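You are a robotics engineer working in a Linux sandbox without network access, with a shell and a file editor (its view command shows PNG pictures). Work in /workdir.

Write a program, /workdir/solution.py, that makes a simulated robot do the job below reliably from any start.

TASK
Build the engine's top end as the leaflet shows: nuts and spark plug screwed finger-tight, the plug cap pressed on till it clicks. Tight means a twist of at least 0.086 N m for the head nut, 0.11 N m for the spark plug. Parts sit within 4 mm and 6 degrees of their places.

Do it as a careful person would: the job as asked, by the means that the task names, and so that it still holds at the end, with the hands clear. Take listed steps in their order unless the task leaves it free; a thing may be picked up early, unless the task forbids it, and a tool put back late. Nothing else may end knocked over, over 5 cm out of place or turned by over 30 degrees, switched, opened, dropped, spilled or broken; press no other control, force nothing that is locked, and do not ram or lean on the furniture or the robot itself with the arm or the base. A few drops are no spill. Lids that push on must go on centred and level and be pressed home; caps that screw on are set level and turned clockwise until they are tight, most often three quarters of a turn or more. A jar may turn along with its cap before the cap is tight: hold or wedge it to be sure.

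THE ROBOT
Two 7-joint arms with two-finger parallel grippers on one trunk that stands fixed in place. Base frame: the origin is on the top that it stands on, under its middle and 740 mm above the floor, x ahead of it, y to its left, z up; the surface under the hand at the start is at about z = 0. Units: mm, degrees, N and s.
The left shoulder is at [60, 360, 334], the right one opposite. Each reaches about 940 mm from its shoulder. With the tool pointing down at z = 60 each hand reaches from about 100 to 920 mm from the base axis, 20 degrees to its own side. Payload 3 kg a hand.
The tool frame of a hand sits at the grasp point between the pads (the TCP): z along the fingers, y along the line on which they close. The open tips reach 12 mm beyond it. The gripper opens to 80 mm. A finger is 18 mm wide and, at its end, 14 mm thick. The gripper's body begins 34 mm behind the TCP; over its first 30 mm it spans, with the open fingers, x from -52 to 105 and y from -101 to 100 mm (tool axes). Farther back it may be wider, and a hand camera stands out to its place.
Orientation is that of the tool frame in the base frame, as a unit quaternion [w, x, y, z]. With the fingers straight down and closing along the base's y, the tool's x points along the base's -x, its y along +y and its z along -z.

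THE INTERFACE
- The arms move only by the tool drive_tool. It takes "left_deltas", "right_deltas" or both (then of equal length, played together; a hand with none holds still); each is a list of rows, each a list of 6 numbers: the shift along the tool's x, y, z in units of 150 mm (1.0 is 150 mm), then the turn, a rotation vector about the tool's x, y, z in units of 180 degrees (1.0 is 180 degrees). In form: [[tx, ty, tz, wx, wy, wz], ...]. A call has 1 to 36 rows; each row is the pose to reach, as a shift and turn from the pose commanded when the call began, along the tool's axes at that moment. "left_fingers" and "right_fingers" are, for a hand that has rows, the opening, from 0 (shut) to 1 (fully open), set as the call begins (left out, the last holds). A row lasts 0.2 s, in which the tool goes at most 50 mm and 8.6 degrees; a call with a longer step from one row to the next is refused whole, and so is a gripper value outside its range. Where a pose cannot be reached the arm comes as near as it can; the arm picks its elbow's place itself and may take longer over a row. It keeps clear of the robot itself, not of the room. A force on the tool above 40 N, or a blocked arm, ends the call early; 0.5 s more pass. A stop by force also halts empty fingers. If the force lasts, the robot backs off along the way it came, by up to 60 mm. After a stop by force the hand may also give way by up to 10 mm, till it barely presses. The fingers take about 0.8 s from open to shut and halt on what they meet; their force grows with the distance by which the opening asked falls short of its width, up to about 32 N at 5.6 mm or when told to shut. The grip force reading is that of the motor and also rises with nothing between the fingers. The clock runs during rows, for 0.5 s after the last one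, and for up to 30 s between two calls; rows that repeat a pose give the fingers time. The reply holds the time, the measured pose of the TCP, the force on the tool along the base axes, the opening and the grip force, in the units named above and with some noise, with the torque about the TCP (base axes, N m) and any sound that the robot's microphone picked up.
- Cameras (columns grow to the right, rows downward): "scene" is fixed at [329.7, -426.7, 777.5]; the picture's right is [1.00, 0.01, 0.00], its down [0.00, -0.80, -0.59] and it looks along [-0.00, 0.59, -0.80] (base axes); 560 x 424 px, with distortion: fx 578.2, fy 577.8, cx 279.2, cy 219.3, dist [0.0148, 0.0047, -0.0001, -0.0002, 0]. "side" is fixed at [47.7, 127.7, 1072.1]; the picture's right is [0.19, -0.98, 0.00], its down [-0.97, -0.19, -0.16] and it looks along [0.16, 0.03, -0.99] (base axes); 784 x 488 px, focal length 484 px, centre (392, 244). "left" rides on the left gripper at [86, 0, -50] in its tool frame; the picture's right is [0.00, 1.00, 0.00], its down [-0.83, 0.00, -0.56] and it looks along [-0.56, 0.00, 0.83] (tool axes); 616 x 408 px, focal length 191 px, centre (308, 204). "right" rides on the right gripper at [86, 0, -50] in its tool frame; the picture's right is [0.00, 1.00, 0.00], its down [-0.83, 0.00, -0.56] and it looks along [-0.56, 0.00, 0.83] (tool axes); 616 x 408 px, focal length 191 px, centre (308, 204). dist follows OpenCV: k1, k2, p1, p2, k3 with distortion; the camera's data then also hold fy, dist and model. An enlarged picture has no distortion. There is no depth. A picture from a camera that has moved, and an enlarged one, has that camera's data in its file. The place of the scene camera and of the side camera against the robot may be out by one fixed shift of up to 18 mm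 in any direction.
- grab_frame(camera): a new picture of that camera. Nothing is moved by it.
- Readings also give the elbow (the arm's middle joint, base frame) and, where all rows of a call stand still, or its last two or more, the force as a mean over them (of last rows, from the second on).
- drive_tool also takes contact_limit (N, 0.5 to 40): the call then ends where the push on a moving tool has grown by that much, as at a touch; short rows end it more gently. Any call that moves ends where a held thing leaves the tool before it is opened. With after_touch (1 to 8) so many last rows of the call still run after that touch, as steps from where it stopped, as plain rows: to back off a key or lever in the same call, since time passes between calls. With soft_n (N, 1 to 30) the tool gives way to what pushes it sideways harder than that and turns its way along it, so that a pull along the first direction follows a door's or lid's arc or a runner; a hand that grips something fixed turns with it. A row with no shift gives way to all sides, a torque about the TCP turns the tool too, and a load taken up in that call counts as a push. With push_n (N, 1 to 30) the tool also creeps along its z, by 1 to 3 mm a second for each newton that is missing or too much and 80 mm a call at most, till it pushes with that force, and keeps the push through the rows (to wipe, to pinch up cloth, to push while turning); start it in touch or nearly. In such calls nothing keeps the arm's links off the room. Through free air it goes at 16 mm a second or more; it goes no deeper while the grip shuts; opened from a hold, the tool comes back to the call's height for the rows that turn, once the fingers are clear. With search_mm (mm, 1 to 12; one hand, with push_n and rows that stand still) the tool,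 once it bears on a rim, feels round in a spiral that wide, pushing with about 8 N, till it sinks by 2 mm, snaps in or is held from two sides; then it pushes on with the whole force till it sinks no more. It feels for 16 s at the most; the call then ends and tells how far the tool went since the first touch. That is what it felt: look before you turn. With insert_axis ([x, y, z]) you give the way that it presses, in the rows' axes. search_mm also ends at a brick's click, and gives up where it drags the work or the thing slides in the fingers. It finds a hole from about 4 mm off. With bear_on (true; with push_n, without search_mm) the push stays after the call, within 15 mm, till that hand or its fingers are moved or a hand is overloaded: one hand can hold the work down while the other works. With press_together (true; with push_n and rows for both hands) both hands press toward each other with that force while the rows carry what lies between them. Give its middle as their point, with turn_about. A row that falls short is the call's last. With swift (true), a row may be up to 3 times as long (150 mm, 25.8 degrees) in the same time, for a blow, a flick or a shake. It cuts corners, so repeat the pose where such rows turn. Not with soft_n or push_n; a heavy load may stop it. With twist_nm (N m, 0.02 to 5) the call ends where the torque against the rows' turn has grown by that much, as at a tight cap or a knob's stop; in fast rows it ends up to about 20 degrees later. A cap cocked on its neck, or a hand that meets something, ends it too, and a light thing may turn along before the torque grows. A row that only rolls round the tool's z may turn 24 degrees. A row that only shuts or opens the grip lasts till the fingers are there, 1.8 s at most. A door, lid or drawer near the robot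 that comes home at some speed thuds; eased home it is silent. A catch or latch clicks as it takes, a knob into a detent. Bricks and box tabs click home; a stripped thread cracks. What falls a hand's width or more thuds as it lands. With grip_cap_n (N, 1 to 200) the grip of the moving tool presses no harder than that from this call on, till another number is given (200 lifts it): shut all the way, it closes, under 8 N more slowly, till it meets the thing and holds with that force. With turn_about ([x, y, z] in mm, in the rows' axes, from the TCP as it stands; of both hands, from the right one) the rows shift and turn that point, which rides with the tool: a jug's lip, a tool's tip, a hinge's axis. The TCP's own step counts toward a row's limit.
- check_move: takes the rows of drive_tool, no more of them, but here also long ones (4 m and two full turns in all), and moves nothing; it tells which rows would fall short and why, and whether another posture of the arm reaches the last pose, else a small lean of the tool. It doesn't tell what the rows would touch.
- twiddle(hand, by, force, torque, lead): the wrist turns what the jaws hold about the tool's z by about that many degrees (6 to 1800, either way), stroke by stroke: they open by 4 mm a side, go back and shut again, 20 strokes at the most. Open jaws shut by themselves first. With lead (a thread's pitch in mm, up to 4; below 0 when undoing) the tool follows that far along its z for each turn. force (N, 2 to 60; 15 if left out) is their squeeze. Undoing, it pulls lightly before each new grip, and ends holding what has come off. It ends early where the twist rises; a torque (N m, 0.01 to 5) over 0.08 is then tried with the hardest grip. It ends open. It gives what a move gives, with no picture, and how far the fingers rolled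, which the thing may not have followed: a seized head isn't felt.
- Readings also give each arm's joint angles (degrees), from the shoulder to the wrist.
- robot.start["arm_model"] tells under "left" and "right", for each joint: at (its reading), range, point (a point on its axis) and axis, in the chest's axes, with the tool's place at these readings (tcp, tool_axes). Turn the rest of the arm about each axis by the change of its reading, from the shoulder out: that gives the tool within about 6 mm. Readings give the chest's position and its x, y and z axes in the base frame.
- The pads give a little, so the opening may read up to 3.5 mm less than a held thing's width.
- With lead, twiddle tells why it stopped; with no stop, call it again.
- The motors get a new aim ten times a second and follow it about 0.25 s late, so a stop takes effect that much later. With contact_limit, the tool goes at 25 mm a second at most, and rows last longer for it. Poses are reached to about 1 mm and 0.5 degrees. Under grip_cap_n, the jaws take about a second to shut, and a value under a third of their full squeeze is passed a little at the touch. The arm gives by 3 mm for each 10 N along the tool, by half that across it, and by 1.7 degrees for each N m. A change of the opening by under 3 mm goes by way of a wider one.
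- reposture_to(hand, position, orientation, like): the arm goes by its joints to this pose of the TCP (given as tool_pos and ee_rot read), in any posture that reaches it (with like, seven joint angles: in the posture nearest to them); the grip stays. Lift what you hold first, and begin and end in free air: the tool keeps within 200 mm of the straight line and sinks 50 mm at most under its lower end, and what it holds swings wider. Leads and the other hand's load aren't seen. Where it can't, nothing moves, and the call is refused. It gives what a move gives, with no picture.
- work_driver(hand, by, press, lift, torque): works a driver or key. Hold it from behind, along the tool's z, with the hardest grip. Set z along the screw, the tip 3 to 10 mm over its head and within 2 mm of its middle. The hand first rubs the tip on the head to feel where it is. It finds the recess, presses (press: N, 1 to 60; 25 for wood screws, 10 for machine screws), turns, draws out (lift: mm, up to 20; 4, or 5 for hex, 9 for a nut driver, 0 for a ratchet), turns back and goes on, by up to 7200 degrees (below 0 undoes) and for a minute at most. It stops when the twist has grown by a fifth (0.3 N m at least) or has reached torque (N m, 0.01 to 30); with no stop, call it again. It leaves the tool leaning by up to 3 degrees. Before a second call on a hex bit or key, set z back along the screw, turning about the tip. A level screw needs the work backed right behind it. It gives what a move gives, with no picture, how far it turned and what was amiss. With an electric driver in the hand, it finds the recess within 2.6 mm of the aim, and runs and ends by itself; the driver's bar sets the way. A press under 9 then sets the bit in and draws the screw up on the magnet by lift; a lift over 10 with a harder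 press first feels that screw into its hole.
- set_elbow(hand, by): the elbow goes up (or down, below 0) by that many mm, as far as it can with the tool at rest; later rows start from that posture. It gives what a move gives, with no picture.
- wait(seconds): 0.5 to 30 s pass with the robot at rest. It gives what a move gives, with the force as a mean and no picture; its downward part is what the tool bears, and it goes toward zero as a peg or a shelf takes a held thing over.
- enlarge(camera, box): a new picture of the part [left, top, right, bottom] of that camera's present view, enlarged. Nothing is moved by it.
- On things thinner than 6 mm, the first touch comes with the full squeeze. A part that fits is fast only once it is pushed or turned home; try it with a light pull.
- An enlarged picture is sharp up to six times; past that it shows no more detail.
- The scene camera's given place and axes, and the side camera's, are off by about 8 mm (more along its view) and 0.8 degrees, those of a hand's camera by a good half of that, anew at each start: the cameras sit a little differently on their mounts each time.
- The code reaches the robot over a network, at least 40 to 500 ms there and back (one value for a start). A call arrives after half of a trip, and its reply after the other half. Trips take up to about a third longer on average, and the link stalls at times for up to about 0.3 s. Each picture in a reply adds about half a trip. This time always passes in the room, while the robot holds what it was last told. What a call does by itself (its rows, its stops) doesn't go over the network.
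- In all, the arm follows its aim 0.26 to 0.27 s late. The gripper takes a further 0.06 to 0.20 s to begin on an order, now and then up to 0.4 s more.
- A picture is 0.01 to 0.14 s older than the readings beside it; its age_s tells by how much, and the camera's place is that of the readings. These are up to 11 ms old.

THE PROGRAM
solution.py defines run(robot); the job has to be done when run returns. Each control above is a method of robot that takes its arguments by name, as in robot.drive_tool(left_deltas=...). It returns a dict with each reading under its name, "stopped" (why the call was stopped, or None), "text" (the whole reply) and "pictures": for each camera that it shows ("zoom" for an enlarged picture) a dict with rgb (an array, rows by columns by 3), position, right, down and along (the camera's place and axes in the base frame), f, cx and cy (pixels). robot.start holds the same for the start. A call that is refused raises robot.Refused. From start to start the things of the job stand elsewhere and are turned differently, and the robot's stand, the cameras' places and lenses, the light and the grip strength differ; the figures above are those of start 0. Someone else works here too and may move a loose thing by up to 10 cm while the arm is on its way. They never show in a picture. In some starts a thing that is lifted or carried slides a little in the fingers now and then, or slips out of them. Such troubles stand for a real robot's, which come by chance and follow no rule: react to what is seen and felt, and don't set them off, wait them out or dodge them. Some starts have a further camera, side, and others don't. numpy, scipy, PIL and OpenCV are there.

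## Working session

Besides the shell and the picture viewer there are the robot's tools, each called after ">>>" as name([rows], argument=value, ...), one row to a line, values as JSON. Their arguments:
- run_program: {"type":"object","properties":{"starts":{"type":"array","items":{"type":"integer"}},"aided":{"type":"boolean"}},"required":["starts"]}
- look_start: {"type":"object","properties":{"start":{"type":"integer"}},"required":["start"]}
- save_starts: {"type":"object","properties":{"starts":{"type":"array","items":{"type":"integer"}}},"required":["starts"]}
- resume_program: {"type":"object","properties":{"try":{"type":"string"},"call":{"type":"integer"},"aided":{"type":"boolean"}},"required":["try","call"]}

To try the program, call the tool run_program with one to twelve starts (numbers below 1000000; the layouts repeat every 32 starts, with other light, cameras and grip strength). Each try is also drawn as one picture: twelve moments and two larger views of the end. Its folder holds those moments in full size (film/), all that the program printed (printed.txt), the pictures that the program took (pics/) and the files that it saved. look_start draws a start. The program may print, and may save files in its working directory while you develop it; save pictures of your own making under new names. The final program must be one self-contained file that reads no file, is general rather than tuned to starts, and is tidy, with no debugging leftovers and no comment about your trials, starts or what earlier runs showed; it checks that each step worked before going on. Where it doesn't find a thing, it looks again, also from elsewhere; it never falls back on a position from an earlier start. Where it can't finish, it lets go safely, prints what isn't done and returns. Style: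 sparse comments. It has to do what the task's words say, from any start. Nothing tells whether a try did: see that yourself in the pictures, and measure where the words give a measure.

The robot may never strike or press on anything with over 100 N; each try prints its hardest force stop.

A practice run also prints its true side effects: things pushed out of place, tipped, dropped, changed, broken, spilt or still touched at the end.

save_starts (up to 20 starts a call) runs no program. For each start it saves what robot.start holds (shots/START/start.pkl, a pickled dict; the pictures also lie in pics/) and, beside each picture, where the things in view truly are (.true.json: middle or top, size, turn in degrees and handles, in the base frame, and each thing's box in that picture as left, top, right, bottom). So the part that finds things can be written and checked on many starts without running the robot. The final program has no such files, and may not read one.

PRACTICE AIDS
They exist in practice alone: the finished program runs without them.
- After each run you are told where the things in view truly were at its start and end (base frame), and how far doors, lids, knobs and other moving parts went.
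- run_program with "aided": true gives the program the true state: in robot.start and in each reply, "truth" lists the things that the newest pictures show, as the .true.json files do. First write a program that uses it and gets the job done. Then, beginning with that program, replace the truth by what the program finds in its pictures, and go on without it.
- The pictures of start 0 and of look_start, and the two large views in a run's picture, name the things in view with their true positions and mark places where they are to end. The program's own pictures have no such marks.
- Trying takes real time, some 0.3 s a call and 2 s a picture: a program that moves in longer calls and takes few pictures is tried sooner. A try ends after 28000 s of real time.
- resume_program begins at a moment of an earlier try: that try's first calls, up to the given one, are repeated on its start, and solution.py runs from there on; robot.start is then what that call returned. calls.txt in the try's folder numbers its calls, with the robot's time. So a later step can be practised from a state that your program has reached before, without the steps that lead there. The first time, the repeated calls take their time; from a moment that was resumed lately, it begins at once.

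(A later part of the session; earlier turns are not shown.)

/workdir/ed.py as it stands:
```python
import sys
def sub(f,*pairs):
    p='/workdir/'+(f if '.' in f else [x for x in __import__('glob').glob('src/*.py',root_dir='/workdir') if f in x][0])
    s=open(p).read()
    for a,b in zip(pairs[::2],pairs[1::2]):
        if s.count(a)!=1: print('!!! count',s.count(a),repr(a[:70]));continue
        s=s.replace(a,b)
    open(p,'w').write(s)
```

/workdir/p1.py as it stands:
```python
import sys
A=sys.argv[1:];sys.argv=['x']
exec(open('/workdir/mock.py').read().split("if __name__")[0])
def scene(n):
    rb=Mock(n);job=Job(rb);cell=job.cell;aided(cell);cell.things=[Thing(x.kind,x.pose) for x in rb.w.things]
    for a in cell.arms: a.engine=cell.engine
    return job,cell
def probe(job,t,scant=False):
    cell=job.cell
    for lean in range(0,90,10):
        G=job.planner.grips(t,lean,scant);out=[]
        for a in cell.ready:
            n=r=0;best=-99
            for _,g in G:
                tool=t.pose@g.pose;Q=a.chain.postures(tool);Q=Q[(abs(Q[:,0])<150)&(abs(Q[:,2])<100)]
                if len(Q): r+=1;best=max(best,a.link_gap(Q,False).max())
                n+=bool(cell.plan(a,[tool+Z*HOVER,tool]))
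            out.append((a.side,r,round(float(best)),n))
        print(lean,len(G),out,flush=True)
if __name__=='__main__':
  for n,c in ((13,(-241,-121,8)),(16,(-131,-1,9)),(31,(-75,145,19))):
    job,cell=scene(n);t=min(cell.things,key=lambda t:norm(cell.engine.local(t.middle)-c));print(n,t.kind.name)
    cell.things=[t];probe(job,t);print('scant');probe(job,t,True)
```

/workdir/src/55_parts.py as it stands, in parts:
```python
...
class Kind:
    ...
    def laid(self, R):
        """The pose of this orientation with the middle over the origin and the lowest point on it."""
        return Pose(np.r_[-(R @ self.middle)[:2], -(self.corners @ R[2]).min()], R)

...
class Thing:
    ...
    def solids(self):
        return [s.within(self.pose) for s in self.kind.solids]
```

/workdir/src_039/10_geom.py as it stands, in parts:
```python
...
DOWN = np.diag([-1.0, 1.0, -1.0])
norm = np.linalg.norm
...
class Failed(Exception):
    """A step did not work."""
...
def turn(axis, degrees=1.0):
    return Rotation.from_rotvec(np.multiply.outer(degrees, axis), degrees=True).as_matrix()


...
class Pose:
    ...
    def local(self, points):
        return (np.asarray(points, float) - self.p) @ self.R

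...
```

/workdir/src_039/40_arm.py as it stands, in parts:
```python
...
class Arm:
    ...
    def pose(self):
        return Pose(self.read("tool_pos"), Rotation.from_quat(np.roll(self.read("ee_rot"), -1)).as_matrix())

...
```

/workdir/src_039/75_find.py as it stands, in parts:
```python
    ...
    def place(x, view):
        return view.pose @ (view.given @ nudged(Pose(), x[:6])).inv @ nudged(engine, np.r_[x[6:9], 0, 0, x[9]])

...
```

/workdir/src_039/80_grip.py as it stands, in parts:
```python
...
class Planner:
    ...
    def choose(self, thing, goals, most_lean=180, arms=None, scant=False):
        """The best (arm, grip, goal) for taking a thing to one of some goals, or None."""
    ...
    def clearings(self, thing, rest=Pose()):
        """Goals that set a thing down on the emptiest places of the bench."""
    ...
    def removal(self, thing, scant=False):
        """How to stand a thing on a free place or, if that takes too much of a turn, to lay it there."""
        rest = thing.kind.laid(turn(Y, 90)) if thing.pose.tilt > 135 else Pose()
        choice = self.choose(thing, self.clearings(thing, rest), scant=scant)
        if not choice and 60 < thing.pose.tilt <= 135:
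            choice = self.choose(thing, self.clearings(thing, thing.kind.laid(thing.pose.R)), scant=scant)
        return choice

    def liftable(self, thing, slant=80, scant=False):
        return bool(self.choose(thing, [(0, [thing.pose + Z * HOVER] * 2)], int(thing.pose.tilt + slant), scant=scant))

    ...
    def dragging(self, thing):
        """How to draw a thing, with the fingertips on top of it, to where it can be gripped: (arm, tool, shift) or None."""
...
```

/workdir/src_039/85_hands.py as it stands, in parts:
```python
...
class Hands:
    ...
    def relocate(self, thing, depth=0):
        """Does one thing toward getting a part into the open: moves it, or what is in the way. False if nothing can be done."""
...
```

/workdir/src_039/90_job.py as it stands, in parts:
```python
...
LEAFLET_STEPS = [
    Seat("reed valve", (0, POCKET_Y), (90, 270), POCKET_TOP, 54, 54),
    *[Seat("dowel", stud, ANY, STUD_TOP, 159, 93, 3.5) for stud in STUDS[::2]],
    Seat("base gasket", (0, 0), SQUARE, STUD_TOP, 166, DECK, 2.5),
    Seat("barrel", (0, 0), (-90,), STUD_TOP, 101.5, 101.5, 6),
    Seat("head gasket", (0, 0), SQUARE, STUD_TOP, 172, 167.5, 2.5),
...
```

```bash
cd /workdir && python3 - <<'E'
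from ed import sub
sub('80_','''    def removal(self, thing, scant=False):
        """How to stand a thing on a free place or, if that takes too much of a turn, to lay it there."""
        rest = thing.kind.laid(turn(Y, 90)) if thing.pose.tilt > 135 else Pose()
        choice = self.choose(thing, self.clearings(thing, rest), scant=scant)
        if not choice and 60 < thing.pose.tilt <= 135:
            choice = self.choose(thing, self.clearings(thing, thing.kind.laid(thing.pose.R)), scant=scant)
        return choice
''','''    def removal(self, thing, onward=None, scant=False):
        """How to stand a thing on a free place or else to lay it there, so that it can go on to one of the `onward` goals."""
        kind, tilt = thing.kind, thing.pose.tilt
        if not self.liftable(thing, scant=scant):
            return None
        rest = kind.laid(turn(Y, 90)) if tilt > 135 else Pose()
        choice = (tilt < 60 or kind.size > 30) and self.choose(thing, self.clearings(thing, rest), scant=scant)
        if not choice and 60 < tilt <= 135:
            places = (place for place in self.clearings(thing, kind.laid(thing.pose.R))
                      if not onward or self.choose(Thing(kind, place[1][-1]), onward, 100))
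            choice = self.choose(thing, list(itertools.islice(places, 24)), scant=scant)
        return choice
''')
sub('85_','def relocate(self, thing, depth=0):','def relocate(self, thing, onward=None, depth=0):',
 'choice = planner.removal(thing)\n','choice = planner.removal(thing, onward)\n',
 'self.relocate(other, depth + 1)','self.relocate(other, None, depth + 1)',
 'planner.removal(thing, scant=True)','planner.removal(thing, onward, scant=True)')
sub('90_','self.hands.relocate(thing) for thing in things','self.hands.relocate(thing, goals) for thing in things')
E
grep -E "found dowel|TROUBLE|take |DROP|drag" runs/038_start258/log.txt | cut -c1-150 | head -20
cat > q7.py <<'E'
from p1 import *
import time
job,cell=scene(2)
t=min([t for t in cell.things if t.kind.name=='dowel'],key=lambda t:norm(cell.engine.local(t.middle)-(75,-93,0)))
print([(x.kind.name,cell.engine.local(x.middle).round()) for x in cell.things])
cell.things=[x for x in cell.things if x.kind.name!='reed valve']
def sl(p): return round((p@Pose(R=DOWN)).tilt)
seat=LEAFLET_STEPS[1];k=t.kind
for s in LEAFLET_STEPS[:1]:
      cell.fixed[s.kind.name]=Thing(s.kind,cell.engine@s.pose(s.rest)).solids()
goals = [(0, [cell.engine @ seat.pose(z, yaw) for z in (seat.entry + 8, seat.stop)]) for yaw in seat.yaws]
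for a in range(int(A[0]),360,60):
    t.pose=cell.engine@Pose((75,-93,0))@k.laid(turn(Z,a)@turn(Y,90))
    out=[]
    for f in (lambda:job.planner.choose(t,goals,100),lambda:job.planner.removal(t,goals),lambda:job.planner.removal(t,goals,True),lambda:job.planner.dragging(t)):
        t0=time.time();c=f();out.append((bool(c),round(time.time()-t0,1)))
    print(a,out,flush=True)
E
(OMP_NUM_THREADS=1 timeout 200 python3 q7.py 0 > q7a.txt &  OMP_NUM_THREADS=1 timeout 200 python3 q7.py 30 > q7b.txt; wait); cat q7a.txt q7b.txt
```

```text
[70 84s p15] found dowel 1.15 [100.15 -61.08   8.18] 0.00 None
[70 84s p15] found dowel 0.87 [-111.19  -11.62    8.06] 0.00 None
[70 84s p15] take reed valve left 10.00 [ 0.  0. 47.] 39 [-243.62 -342.75   -0.02] 0.00
[127 205s p19] take dowel right 0.00 [ 0. -0. 16.] 24 [100.15 -61.08   0.18] 0.00
[142 233s p21] DROP dowel [ 94.35 -65.67  41.65]
[146 238s p21] TROUBLE the dowel slipped out of the fingers
[193 325s p29] found dowel 1.05 [ 75.3  -93.5    4.89] 90.32 None
[193 325s p29] take dowel right 0.00 [-0.  0. 16.] 24 [-111.19  -11.62    0.06] 0.00
[202 344s p29] take dowel left 0.00 [-0.  0. 16.] 24 [-111.19  -11.62    0.06] 0.00
[283 452s p34] TROUBLE no hand gets at the dowel
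[307 507s p40] found dowel 0.68 [ 75.95 -93.81   3.67] 89.23 None
[307 507s p40] TROUBLE no hand gets at the dowel
[617 1114s p96] TROUBLE the dowel was not found
[733 1331s p111] found dowel 0.76 [ 74.63 -92.68   5.36] 89.63 None
[733 1331s p111] TROUBLE no hand gets at the dowel
[842 1555s p128] found dowel 0.86 [  58.31 -276.63   11.04] 89.43 None
[842 1555s p128] TROUBLE no hand gets at the dowel
[982 1834s p150] found dowel 0.64 [ 74.83 -92.65   5.48] 89.68 None
[982 1834s p150] TROUBLE no hand gets at the dowel
[1025 1919s p156] found dowel 0.76 [ 75.49 -93.53   5.03] 88.74 None
[('base gasket', array([-75., 245.,  19.])), ('barrel', array([ 84., 153.,  33.])), ('head', array([ 38., 289.,  12.])), ('head gasket', array([-75., 145.,  19.])), ('nut', array([-158., -102.,    9.])), ('nut', array([-128., -353.,    9.])), ('nut', array([ -95., -129.,    9.])), ('nut', array([ -84., -386.,    9.])), ('dowel', array([-111.,  -13.,    8.])), ('dowel', array([100., -62.,   8.])), ('plug cap', array([ 105., -116.,   24.])), ('reed valve', array([-243., -344.,   25.])), ('spark plug', array([  18., -222.,   36.]))]
0 [(False, 0.1), (False, 0.2), (False, 1.3), (False, 6.6)]
60 [(False, 0.1), (False, 0.2), (False, 1.0), (False, 1.5)]
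120 [(False, 0.1), (False, 0.2), (False, 1.6), (False, 1.9)]
180 [(False, 0.1), (False, 0.2), (False, 1.1), (False, 4.3)]
240 [(False, 0.2), (False, 0.3), (False, 1.3), (False, 1.2)]
300 [(False, 0.1), (False, 0.2), (False, 1.2), (False, 1.8)]
[('base gasket', array([-75., 245.,  19.])), ('barrel', array([ 84., 153.,  33.])), ('head', array([ 38., 289.,  12.])), ('head gasket', array([-75., 145.,  19.])), ('nut', array([-158., -102.,    9.])), ('nut', array([-128., -353.,    9.])), ('nut', array([ -95., -129.,    9.])), ('nut', array([ -84., -386.,    9.])), ('dowel', array([-111.,  -13.,    8.])), ('dowel', array([100., -62.,   8.])), ('plug cap', array([ 105., -116.,   24.])), ('reed valve', array([-243., -344.,   25.])), ('spark plug', array([  18., -222.,   36.]))]
30 [(False, 0.1), (False, 0.2), (False, 1.2), (False, 3.3)]
90 [(False, 0.1), (False, 0.2), (False, 0.9), (False, 1.3)]
150 [(False, 0.1), (False, 0.2), (False, 1.1), (False, 2.0)]
210 [(False, 0.1), (False, 0.2), (False, 1.0), (False, 1.5)]
270 [(False, 0.1), (False, 0.2), (False, 0.9), (False, 2.5)]
330 [(False, 0.1), (False, 0.2), (False, 0.9), (False, 1.7)]
```

```bash
cd /workdir && sed -i "s/^cell.things=\[x for.*/cell.things=[t]/; /^print(\[(x.kind/d" q7.py && (OMP_NUM_THREADS=1 timeout 200 python3 q7.py 0 > q7a.txt &  OMP_NUM_THREADS=1 timeout 200 python3 q7.py 30 > q7b.txt; wait); cat q7a.txt q7b.txt
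```

```text
0 [(False, 0.2), (False, 0.3), (True, 9.7), (False, 22.6)]
60 [(False, 0.1), (False, 0.2), (True, 10.0), (False, 2.0)]
120 [(False, 0.1), (False, 0.2), (False, 0.9), (False, 6.4)]
180 [(False, 0.1), (False, 0.2), (True, 9.7), (False, 14.0)]
240 [(False, 0.1), (False, 0.2), (True, 8.7), (False, 2.0)]
300 [(False, 0.1), (False, 0.2), (False, 1.0), (False, 5.6)]
30 [(False, 0.1), (False, 0.2), (False, 1.1), (False, 4.2)]
90 [(False, 0.1), (False, 0.2), (False, 1.3), (False, 3.8)]
150 [(False, 0.1), (False, 0.2), (True, 9.0), (False, 9.8)]
210 [(False, 0.1), (False, 0.2), (False, 1.1), (False, 8.4)]
270 [(False, 0.1), (False, 0.2), (False, 1.0), (False, 5.6)]
330 [(True, 0.3), (True, 8.7), (True, 10.3), (False, 15.0)]
```

```bash
cd /workdir && python3 - <<'E'
from ed import sub
sub('90_','''        thing, retries, unseen = None, 0, 0
        for count in range(9):
''','''        thing, retries, unseen, began = None, 0, 0, cell.state["time_s"]
        for count in range(9):
''','''                raise Failed(f"the {kind.name} was not found")
        raise Failed(f"the {kind.name} could not be fitted")''','''                raise Failed(f"the {kind.name} was not found")
            if cell.state["time_s"] > began + PATIENCE:
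                break
        raise Failed(f"the {kind.name} could not be fitted")''','''class Seat:
''','''PATIENCE = 1600.0


class Seat:
''')
sub('75_',', setattr(thing, "score", score))',')')
E
grep -n "\.score\b" src/* dbg.py c4.py | grep -v "self.score(" ; cat src/10_geom.py src/20_kin.py src/30_room.py src/40_arm.py
```

```text
"""Builds the top end of a two-stroke engine in the order of its leaflet. Units: mm, degrees, N."""
import contextlib
import copy
import functools
import itertools

import cv2
import numpy as np
from scipy import ndimage
from scipy.optimize import least_squares
from scipy.spatial import ConvexHull
from scipy.spatial.transform import Rotation

X, Y, Z = np.eye(3)
DOWN = np.diag([-1.0, 1.0, -1.0])
norm = np.linalg.norm
cv2.setNumThreads(1)


class Failed(Exception):
    """A step did not work."""


def vec(*v):
    return np.array(v, float)


def unit(v):
    return v / np.maximum(norm(v, axis=-1, keepdims=True), 1e-9)


def dot(a, b):
    return np.einsum("...i,...i", a, b)


def turn(axis, degrees=1.0):
    return Rotation.from_rotvec(np.multiply.outer(degrees, axis), degrees=True).as_matrix()


def rotvec(R):
    return Rotation.from_matrix(R).as_rotvec(degrees=True)


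def aligning(a, b):
    """The least turn that takes one direction to another."""
    axis = np.cross(a, b)
    return turn(unit(axis) if norm(axis) > 1e-6 else X, np.degrees(np.arctan2(norm(axis), a @ b)))


def wrap(angle, period=360.0):
    return (angle + period / 2) % period - period / 2


class Pose:
    def __init__(self, p=(0, 0, 0), R=np.eye(3)):
        self.p, self.R = np.array(p, float), np.array(R, float)

    def __matmul__(self, other):
        return Pose(self.at(other.p), self.R @ other.R)

    def __add__(self, shift):
        return Pose(self.p + shift, self.R)

    def __sub__(self, shift):
        return Pose(self.p - shift, self.R)

    def at(self, points):
        return np.asarray(points, float) @ self.R.T + self.p

    def local(self, points):
        return (np.asarray(points, float) - self.p) @ self.R

    @property
    def inv(self):
        return Pose(-self.p @ self.R, self.R.T)

    @property
    def yaw(self):
        return np.degrees(np.arctan2(self.R[1, 0] - self.R[0, 1], self.R[0, 0] + self.R[1, 1]))

    @property
    def tilt(self):
        return np.degrees(np.arccos(np.clip(self.R[2, 2], -1, 1)))

    def toward(self, other, share):
        return Pose(self.p + share * (other.p - self.p), self.R @ turn(rotvec(self.R.T @ other.R), share))


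def upright(p, yaw=0.0):
    return Pose(p, turn(Z, yaw))


class Chain:
    """Kinematics of one seven-joint arm, from the model that the robot gives."""

    def __init__(self, model, chest):
        self.zero, self.limits = np.array(model["at"]), np.array(model["range"])
        self.points, self.axes = chest.at(model["point"]), unit(np.array(model["axis"]) @ chest.R.T)
        self.home = chest @ Pose(model["tcp"], Rotation.from_matrix(np.array(model["tool_axes"]).T).as_matrix())
        shoulder, _, upper, elbow, wrist, _, flange = self.points
        a = self.axes
        fore = a[4] * np.sign(dot(a[4], elbow - wrist))
        tool, plate = self.home.R[:, 2], a[5] * np.sign(a[0, 2])
        balls = [(1, shoulder + k * a[1], 66) for k in (-62, 0, 62)]
        balls += [(2, shoulder + k * (upper - shoulder), 64) for k in (0.35, 0.55, 0.75)]
        balls += [(3, elbow + k * a[3], 62) for k in (-66, 0, 66)]
        balls += [(4, wrist + k * fore, 58) for k in (330, 280, 225)]
        balls += [(4, wrist + k * fore + s * plate, r)
                  for k, s, r in ((170, 50, 48), (115, 75, 40), (60, 82, 42), (0, 82, 50))]
        balls += [(5, wrist, 54), (5, flange - 107 * tool, 52), (5, flange - 140 * tool, 50), (5, flange - 60 * tool, 50)]
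        balls += [(6, flange - 20 * tool, 50)]
        self.link = np.array([b[0] for b in balls])
        self.centres = np.array([b[1] for b in balls])
        self.radii = np.array([b[2] for b in balls], float)

    def frames(self, q):
        q = np.atleast_2d(q)
        R, t, out = np.eye(3), np.zeros(3), []
        for k in range(7):
            step = turn(self.axes[k], q[:, k] - self.zero[k])
            t = t + (R @ (self.points[k] - step @ self.points[k])[..., None])[..., 0]
            R = R @ step
            out.append((R, t))
        return np.stack([R for R, _ in out], 1), np.stack([t for _, t in out], 1)

    def tool(self, q):
        R, t = self.frames(q)
        return [Pose(b, a) @ self.home for a, b in zip(R[:, 6], t[:, 6])]

    def balls(self, q):
        R, t = self.frames(q)
        return np.einsum("nkij,kj->nki", R[:, self.link], self.centres) + t[:, self.link]

    @staticmethod
    def _angle(axis, u, v):
        return np.degrees(np.arctan2(np.cross(u, v) @ axis, dot(u, v) - (u @ axis) * (v @ axis)))

    def _two_angles(self, a, b, u, v, side):
        """The turns about the square axes b, then a, that take u to v."""
        u, v = np.broadcast_arrays(unit(u), unit(v))
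        with np.errstate(invalid="ignore"):
            mid = np.outer(v @ a, a) + np.outer(u @ b, b)
            mid += np.outer(side * np.sqrt(1 - dot(mid, mid)), np.cross(a, b))
        return self._angle(a, mid, v), self._angle(b, u, mid)

    def postures(self, pose, rolls=None, margin=4.0):
        """All joint angles that reach a pose, for a range of angles of the last joint."""
        a, zero = self.axes, self.zero
        shoulder, elbow, wrist = self.points[[0, 3, 4]]
        if rolls is None:
            rolls = np.arange(self.limits[6, 0] + margin + 1, self.limits[6, 1] - margin, 4.0)
        q7, s5, s1 = [g.ravel() for g in np.meshgrid(rolls, (-1, 1), (-1, 1))]
        goal, back = pose @ self.home.inv, turn(a[6], zero[6] - q7)
        R = goal.R @ back
        t = goal.at(self.points[6] - back @ self.points[6])
        span = norm(R @ wrist + t - shoulder, axis=1)
        u, v = wrist - elbow, shoulder - elbow
        with np.errstate(invalid="ignore"):
            bend = np.degrees(np.arccos((u @ u + v @ v - span ** 2) / (2 * norm(u) * norm(v))))
        straight = self._angle(a[3], u, v)
        d4 = straight - np.sign(straight) * bend
        R4 = turn(a[3], np.nan_to_num(d4))
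        seen = np.einsum("nji,nj->ni", R, shoulder - t) - wrist
        d5, d6 = self._two_angles(a[4], a[5], seen, v @ R4 + elbow - wrist, s5)
        R3 = R @ (R4 @ turn(a[4], np.nan_to_num(d5)) @ turn(a[5], np.nan_to_num(d6))).transpose(0, 2, 1)
        d1, d2 = self._two_angles(a[0], a[1], a[2], R3 @ a[2], s1)
        rest = (turn(a[0], np.nan_to_num(d1)) @ turn(a[1], np.nan_to_num(d2))).transpose(0, 2, 1) @ R3
        d3 = self._angle(a[2], a[3], rest @ a[3])
        middle = self.limits.mean(1)
        q = middle + wrap(np.c_[d1, d2, d3, d4, d5, d6, q7 - zero[6]] + zero - middle)
        return q[(q > self.limits[:, 0] + margin).all(1) & (q < self.limits[:, 1] - margin).all(1)]


class Solid:
    """A box with rounded upright edges, given by its bounds in a frame."""

    def __init__(self, xs, ys, zs, corner=0.0, frame=Pose()):
        self.bounds, self.corner, self.frame = np.sort(np.array([xs, ys, zs], float)), corner, frame
        self.pose = frame @ Pose(self.bounds.mean(1))
        self.half = (self.bounds[:, 1] - self.bounds[:, 0]) / 2
        self.box = np.vstack([self.pose.R, self.pose.p, self.half])

    def within(self, frame):
        return Solid(*self.bounds, self.corner, frame @ self.frame)

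    def grown(self, by):
        return Solid(*(self.bounds + (-by, by)), self.corner + by, self.frame)

    def distance(self, points):
        q = abs(self.pose.local(points)) - self.half
        a, b = q[..., 0] + self.corner, q[..., 1] + self.corner
        side = np.hypot(np.maximum(a, 0), np.maximum(b, 0)) + np.minimum(np.maximum(a, b), 0) - self.corner
        return np.hypot(np.maximum(side, 0), np.maximum(q[..., 2], 0)) + np.minimum(np.maximum(side, q[..., 2]), 0)

    def skin(self, step):
        grid = np.stack(np.meshgrid(*[np.linspace(-h, h, int(np.ceil(2 * h / step)) + 1) for h in self.half]), -1)
        grid = grid[(abs(grid) > self.half - 1e-6).any(-1)]
        core = np.clip(grid[:, :2], self.corner - self.half[:2], self.half[:2] - self.corner)
        out = grid[:, :2] - core
        grid[:, :2] = core + unit(out) * np.minimum(norm(out, axis=1, keepdims=True), self.corner)
        return self.pose.at(grid)


def post(radius, z0, z1, x=0.0, y=0.0):
    return Solid((x - radius, x + radius), (y - radius, y + radius), (z0, z1), radius)


def gap(solids, points, radii=0.0, most=60.0):
    """The least distance from each set of balls (the last axis but one) to any solid."""
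    best = np.full(points.shape[:-2], most)
    if points.size == 0 or not solids:
        return best
    flat, boxes = points.reshape(-1, 3), np.array([s.box for s in solids])
    low, high = flat.min(0), flat.max(0)
    apart = abs(np.einsum("ni,nij->nj", (low + high) / 2 - boxes[:, 3], boxes[:, :3])) - (high - low) / 2 @ abs(boxes[:, :3]) - boxes[:, 4]
    for k in np.flatnonzero(norm(np.maximum(apart, 0), axis=1) - np.max(radii) < most):
        best = np.minimum(best, (solids[k].distance(points) - radii).min(-1))
    return best


HAND = [Solid((-22, 22), (-102, 102), (-65, -34)), Solid((-32, 32), (-102, 102), (-100, -65)),
        Solid((-53, -25), (-17, 17), (-82, -40)), Solid((74, 107), (-16, 16), (-78, -38)),
        Solid((25, 80), (-8, 8), (-98, -58)), Solid((-30, 30), (-98, 98), (-150, -100))]
HAND_SKIN = np.vstack([s.skin(step) for s, step in zip(HAND, (8, 13, 7, 7, 9, 16))])
HAND_HULL = np.vstack([s.skin(34) for s in HAND])
LENS = Pose((86.3, 0, -50), turn(Y, -34.2) @ turn(Z, 90))


def fingers(opening):
    w = opening / 2
    return [Solid((-x, x), (s * (w + a), s * (w + b)), zs) for s in (-1, 1)
            for x, a, b, zs in ((9, 0, 14, (-6, 12)), (10, 8, 22, (-16, -6)), (10.5, 14, 27, (-34, -16)))]


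@functools.lru_cache(64)
def finger_skin(opening, step=4.7):
    return np.vstack([s.skin(step) for s in fingers(opening)])


TRUNK = [post(50, 0, 50), post(40, 50, 65), post(30, 65, 105), Solid((-110, 56), (-27, 27), (105, 130)),
         post(27, 0, 1200).within(Pose((0, 0, 110), turn(Y, -11.5)))]


def arm_base(shoulder):
    x, y, z = shoulder
    return [post(64, 0, z - 50, x, y), post(100, 0, 158, x, y), Solid((x - 135, x + 35), (y - 96, y + 96), (0, 45), 20)]


WEIGHT = vec(1, 1, 1, 0.8, 0.5, 0.5, 0.25)


class Arm:
    """One arm with its hand and camera: plans round the room's solids and moves."""

    def __init__(self, cell, side):
        self.cell, self.side = cell, side
        start = cell.state
        self.chain = Chain(start["arm_model"][side], Pose(start["chest position"], np.array(start["chest axes"]).T))
        self.shoulder = self.chain.points[0]
        self.base = arm_base(self.shoulder)
        self.core = self.base + [post(92, -95, 330).within(Pose(self.shoulder))]
        self.thing, self.held, self.width = None, Pose(), 0.0
        self.mount, self.tare = Pose(), np.zeros(3)
        self.other = None
        self.aim = self.pose

    def read(self, name):
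        return np.array(self.cell.state[f"{self.side}_{name}"], float)

    @property
    def q(self):
        return self.read("joint angles")

    @property
    def pose(self):
        return Pose(self.read("tool_pos"), Rotation.from_quat(np.roll(self.read("ee_rot"), -1)).as_matrix())

    @property
    def opening(self):
        return float(self.read("grip_width"))

    @property
    def force(self):
        return self.read("wrist_force") - self.tare

    @property
    def carried(self):
        return self.pose @ self.held

    @property
    def load(self):
        return self.held.at(self.thing.kind.skin) if self.thing else np.zeros((0, 3))

    def links(self, more=0.0):
        sizes = 0.9 * self.chain.radii + more
        return [post(r, -r, r).within(Pose(c)) for c, r in zip(self.chain.balls(self.q)[0], sizes)]

    def solids(self):
        return self.base + self.links(20) + [s.grown(15).within(self.pose) for s in HAND + fingers(self.opening)]

    def check_hold(self, reply):
        if self.thing and (self.opening < 0.5 * self.width or "left the tool" in (reply["stopped"] or "")):
            raise Failed(f"the {self.thing.kind.name} slipped out of the fingers")

    def link_gap(self, Q, with_other=True):
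        """Room round the links, and between the hand and its own arm, for each posture."""
        c = self.chain
        R, t = c.frames(Q)
        balls = np.einsum("nkij,kj->nki", R[:, c.link], c.centres) + t[:, c.link]
        hand = np.einsum("nij,kj->nki", R[:, 6], c.home.at(HAND_HULL[::2])) + t[:, 6, None]
        moving, outer, inner, fore = c.link > 1, c.link > 4, c.link < 3, c.link == 4
        room = self.cell.solids() + (self.other.solids() if with_other else self.other.core)
        best = np.minimum(gap(room, balls[:, moving], c.radii[moving]), gap(self.base, balls[:, c.link > 3], c.radii[c.link > 3]))
        apart = norm(balls[:, outer, None] - balls[:, None, inner], axis=-1) - c.radii[outer, None] - c.radii[inner]
        best = np.minimum(best, apart.min((1, 2)) + 12)
        for links, slack in ((inner, 0), (fore, 22)):
            apart = norm(hand[:, :, None] - balls[:, None, links], axis=-1) - c.radii[links]
            best = np.minimum(best, apart.min((1, 2)) + slack)
        return best

    def hand_gap(self, poses, points, skip=(), with_other=True):
        room = self.cell.solids(skip) + self.base + (self.other.solids() if with_other else self.other.core)
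        return gap(room, np.array([p.at(points) for p in poses]))

    def cost(self, Q, near):
        limits = self.chain.limits
        edge = np.minimum(Q - limits[:, 0], limits[:, 1] - Q)
        return (0.3 * norm((Q - near) * WEIGHT, axis=1) + 0.5 * abs(Q[:, 2]) + 0.2 * abs(Q[:, 4])
                + 2 * np.maximum(25 - edge, 0).sum(1))

    def follow(self, q, poses):
        """The postures that a straight move through the poses leads to, or None."""
        path = [q]
        for a, b in zip(poses, poses[1:]):
            spin = rotvec(a.R.T @ b.R)
            n = int(max(norm(a.p - b.p) / 30, norm(spin) / 10)) + 1
            for k in range(1, n + 1):
                Q = self.chain.postures(a.toward(b, k / n), path[-1][6] + np.arange(-20, 21.0), margin=3)
                step = norm(Q - path[-1], axis=1)
                if not len(Q) or step.min() > 32:
                    return None
                path.append(Q[step.argmin()])

    def posture(self, poses, with_other=True, need=8.0):
        """The best posture at the first pose from which the arm can go straight through the others, and its cost."""
        Q = self.chain.postures(poses[-1])
        Q = Q[(abs(Q[:, 0]) < 150) & (abs(Q[:, 2]) < 100)]
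        if not len(Q):
            return None
        room = self.link_gap(Q, with_other)
        cost = self.cost(Q, self.q) + (60 - room) + 5 * np.maximum(20 - room, 0)
        for k in [k for k in np.argsort(cost) if room[k] >= need][:12:2]:
            path = self.follow(Q[k], poses[::-1])
            if path is not None and self.link_gap(path, with_other).min() >= need:
                return path[-1], cost[k]
        return None

    def route(self, goal):
        """Postures to pass on the way to a goal posture."""
        shell = np.vstack([HAND_HULL, finger_skin(self.opening, 30), self.load])

        def room(Q):
            return np.minimum(self.link_gap(Q), self.hand_gap(self.chain.tool(Q), shell) - 8)

        start = self.q
        need = min(14.0, room(np.array([start, goal])).min() - 2)

        def free(a, b):
            share = np.linspace(0, 1, int(abs((b - a) * WEIGHT).max() / 2.5) + 2)[:, None]
            ends = np.minimum(share, 1 - share)[:, 0] * norm((b - a) * WEIGHT)
            return (room(a + share * (b - a)) >= np.minimum(need + ends / 2, 14)).all()

        if free(start, goal):
            return [goal]
        rng = np.random.default_rng(len(self.cell.solids()))
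        trees = [[[start]], [[goal]]]
        for k in range(500):
            mine, theirs = trees[k % 2], trees[1 - k % 2]
            root = mine[rng.integers(len(mine))]
            q = root[-1] + rng.uniform(0, 0.6) * (theirs[0][0] - root[-1]) + rng.normal(0, 12 + k / 25, 7)
            q = np.clip(q, self.chain.limits[:, 0] + 8, self.chain.limits[:, 1] - 8)
            if room(q[None])[0] < 14 or not free(root[-1], q):
                continue
            mine.append(root + [q])
            for branch in sorted(theirs, key=lambda b: norm((b[-1] - q) * WEIGHT))[:2]:
                if free(q, branch[-1]):
                    path = mine[-1] + branch[::-1]
                    return (path[::-1] if k % 2 else path)[1:]
        raise Failed(f"no free way for the {self.side} arm")

    def hop(self, goal, halvings=3):
        """Goes by the joints to a posture, in halves if that is refused; False if the arm takes up another one."""
        pose = self.chain.tool(goal)[0]
        try:
            reply = self.cell.call("reposture_to", hand=self.side, position=pose.p.tolist(), like=goal.tolist(),
                                   orientation=np.roll(Rotation.from_matrix(pose.R).as_quat(), 1).tolist())
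            self.aim = self.pose if reply["stopped"] else pose
        except Failed:
            if halvings:
                return self.hop((self.q + goal) / 2, halvings - 1) and self.hop(goal, halvings - 1)
            reply = self.move(pose, contact_limit=12)
        self.check_hold(reply)
        if reply["stopped"]:
            raise Failed(f"the {self.side} arm was stopped: {reply['stopped']}")
        return abs((self.q - goal) * WEIGHT).max() < 15

    def travel(self, goal):
        for _ in range(3):
            stops = [self.q] + self.route(goal)
            if all(self.hop(q) for a, b in zip(stops, stops[1:]) for q in np.linspace(a, b, int(abs((b - a) * WEIGHT).max() / 35) + 2)[1:]):
                return
            log("astray from the route", self.q, goal)
        if norm(self.pose.p - self.chain.tool(goal)[0].p) > 20:
            raise Failed(f"the {self.side} arm does not keep to its way")

    def row(self, pose):
        return np.r_[self.aim.local(pose.p), rotvec(self.aim.R.T @ pose.R).round(3)]

    def drive(self, rows, opening=None, **options):
        """Plays rows (mm, degrees) and keeps track of the pose that the robot then aims at."""
        rows = np.array(rows, float)
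        options[f"{self.side}_deltas"] = (rows / vec(150, 150, 150, 180, 180, 180)).tolist()
        if opening is not None:
            options[f"{self.side}_fingers"] = float(np.clip(opening / 80, 0, 1))
        reply = self.cell.call("drive_tool", **options)
        start, self.aim = self.aim, self.aim @ Pose(rows[-1, :3], turn(rows[-1, 3:]))
        if "row's line" in (reply["stopped"] or "") and not rows[-1, 3:].any():
            way = unit(self.aim.p - start.p)
            self.aim = start + way * (way @ (self.pose.p - start.p))
        elif reply["stopped"] or "out of reach" in reply["text"] or "push_n" in options:
            self.aim = self.pose
        self.check_hold(reply)
        return reply

    def move(self, goal, step=25.0, hold=0, **options):
        """Goes straight to a pose, by so many mm a row."""
        whole = self.row(goal)
        n = min(int(max(norm(whole[:3]) / step, norm(whole[3:]) / 7)) + 1, 36 - hold)
        return self.drive([whole * min(k / n, 1) for k in range(1, n + hold + 1)], **options)

    def reach(self, goal, step=25.0):
        self.move(goal, step, hold=1)
        if norm(self.pose.p - goal.p) > 8:
            raise Failed(f"the {self.side} hand fell short of {goal.p.round()}")

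    def shift(self, by, step=25.0, **options):
        return self.move(self.aim + by, step, **options)

    def weigh(self):
        """Takes the force that the tool feels now, in free air, as zero."""
        self.drive(np.zeros((4, 6)))
        self.tare = self.read("mean force")

    def grip(self, opening, **options):
        return self.drive(np.zeros((1, 6)), opening, **options)
```

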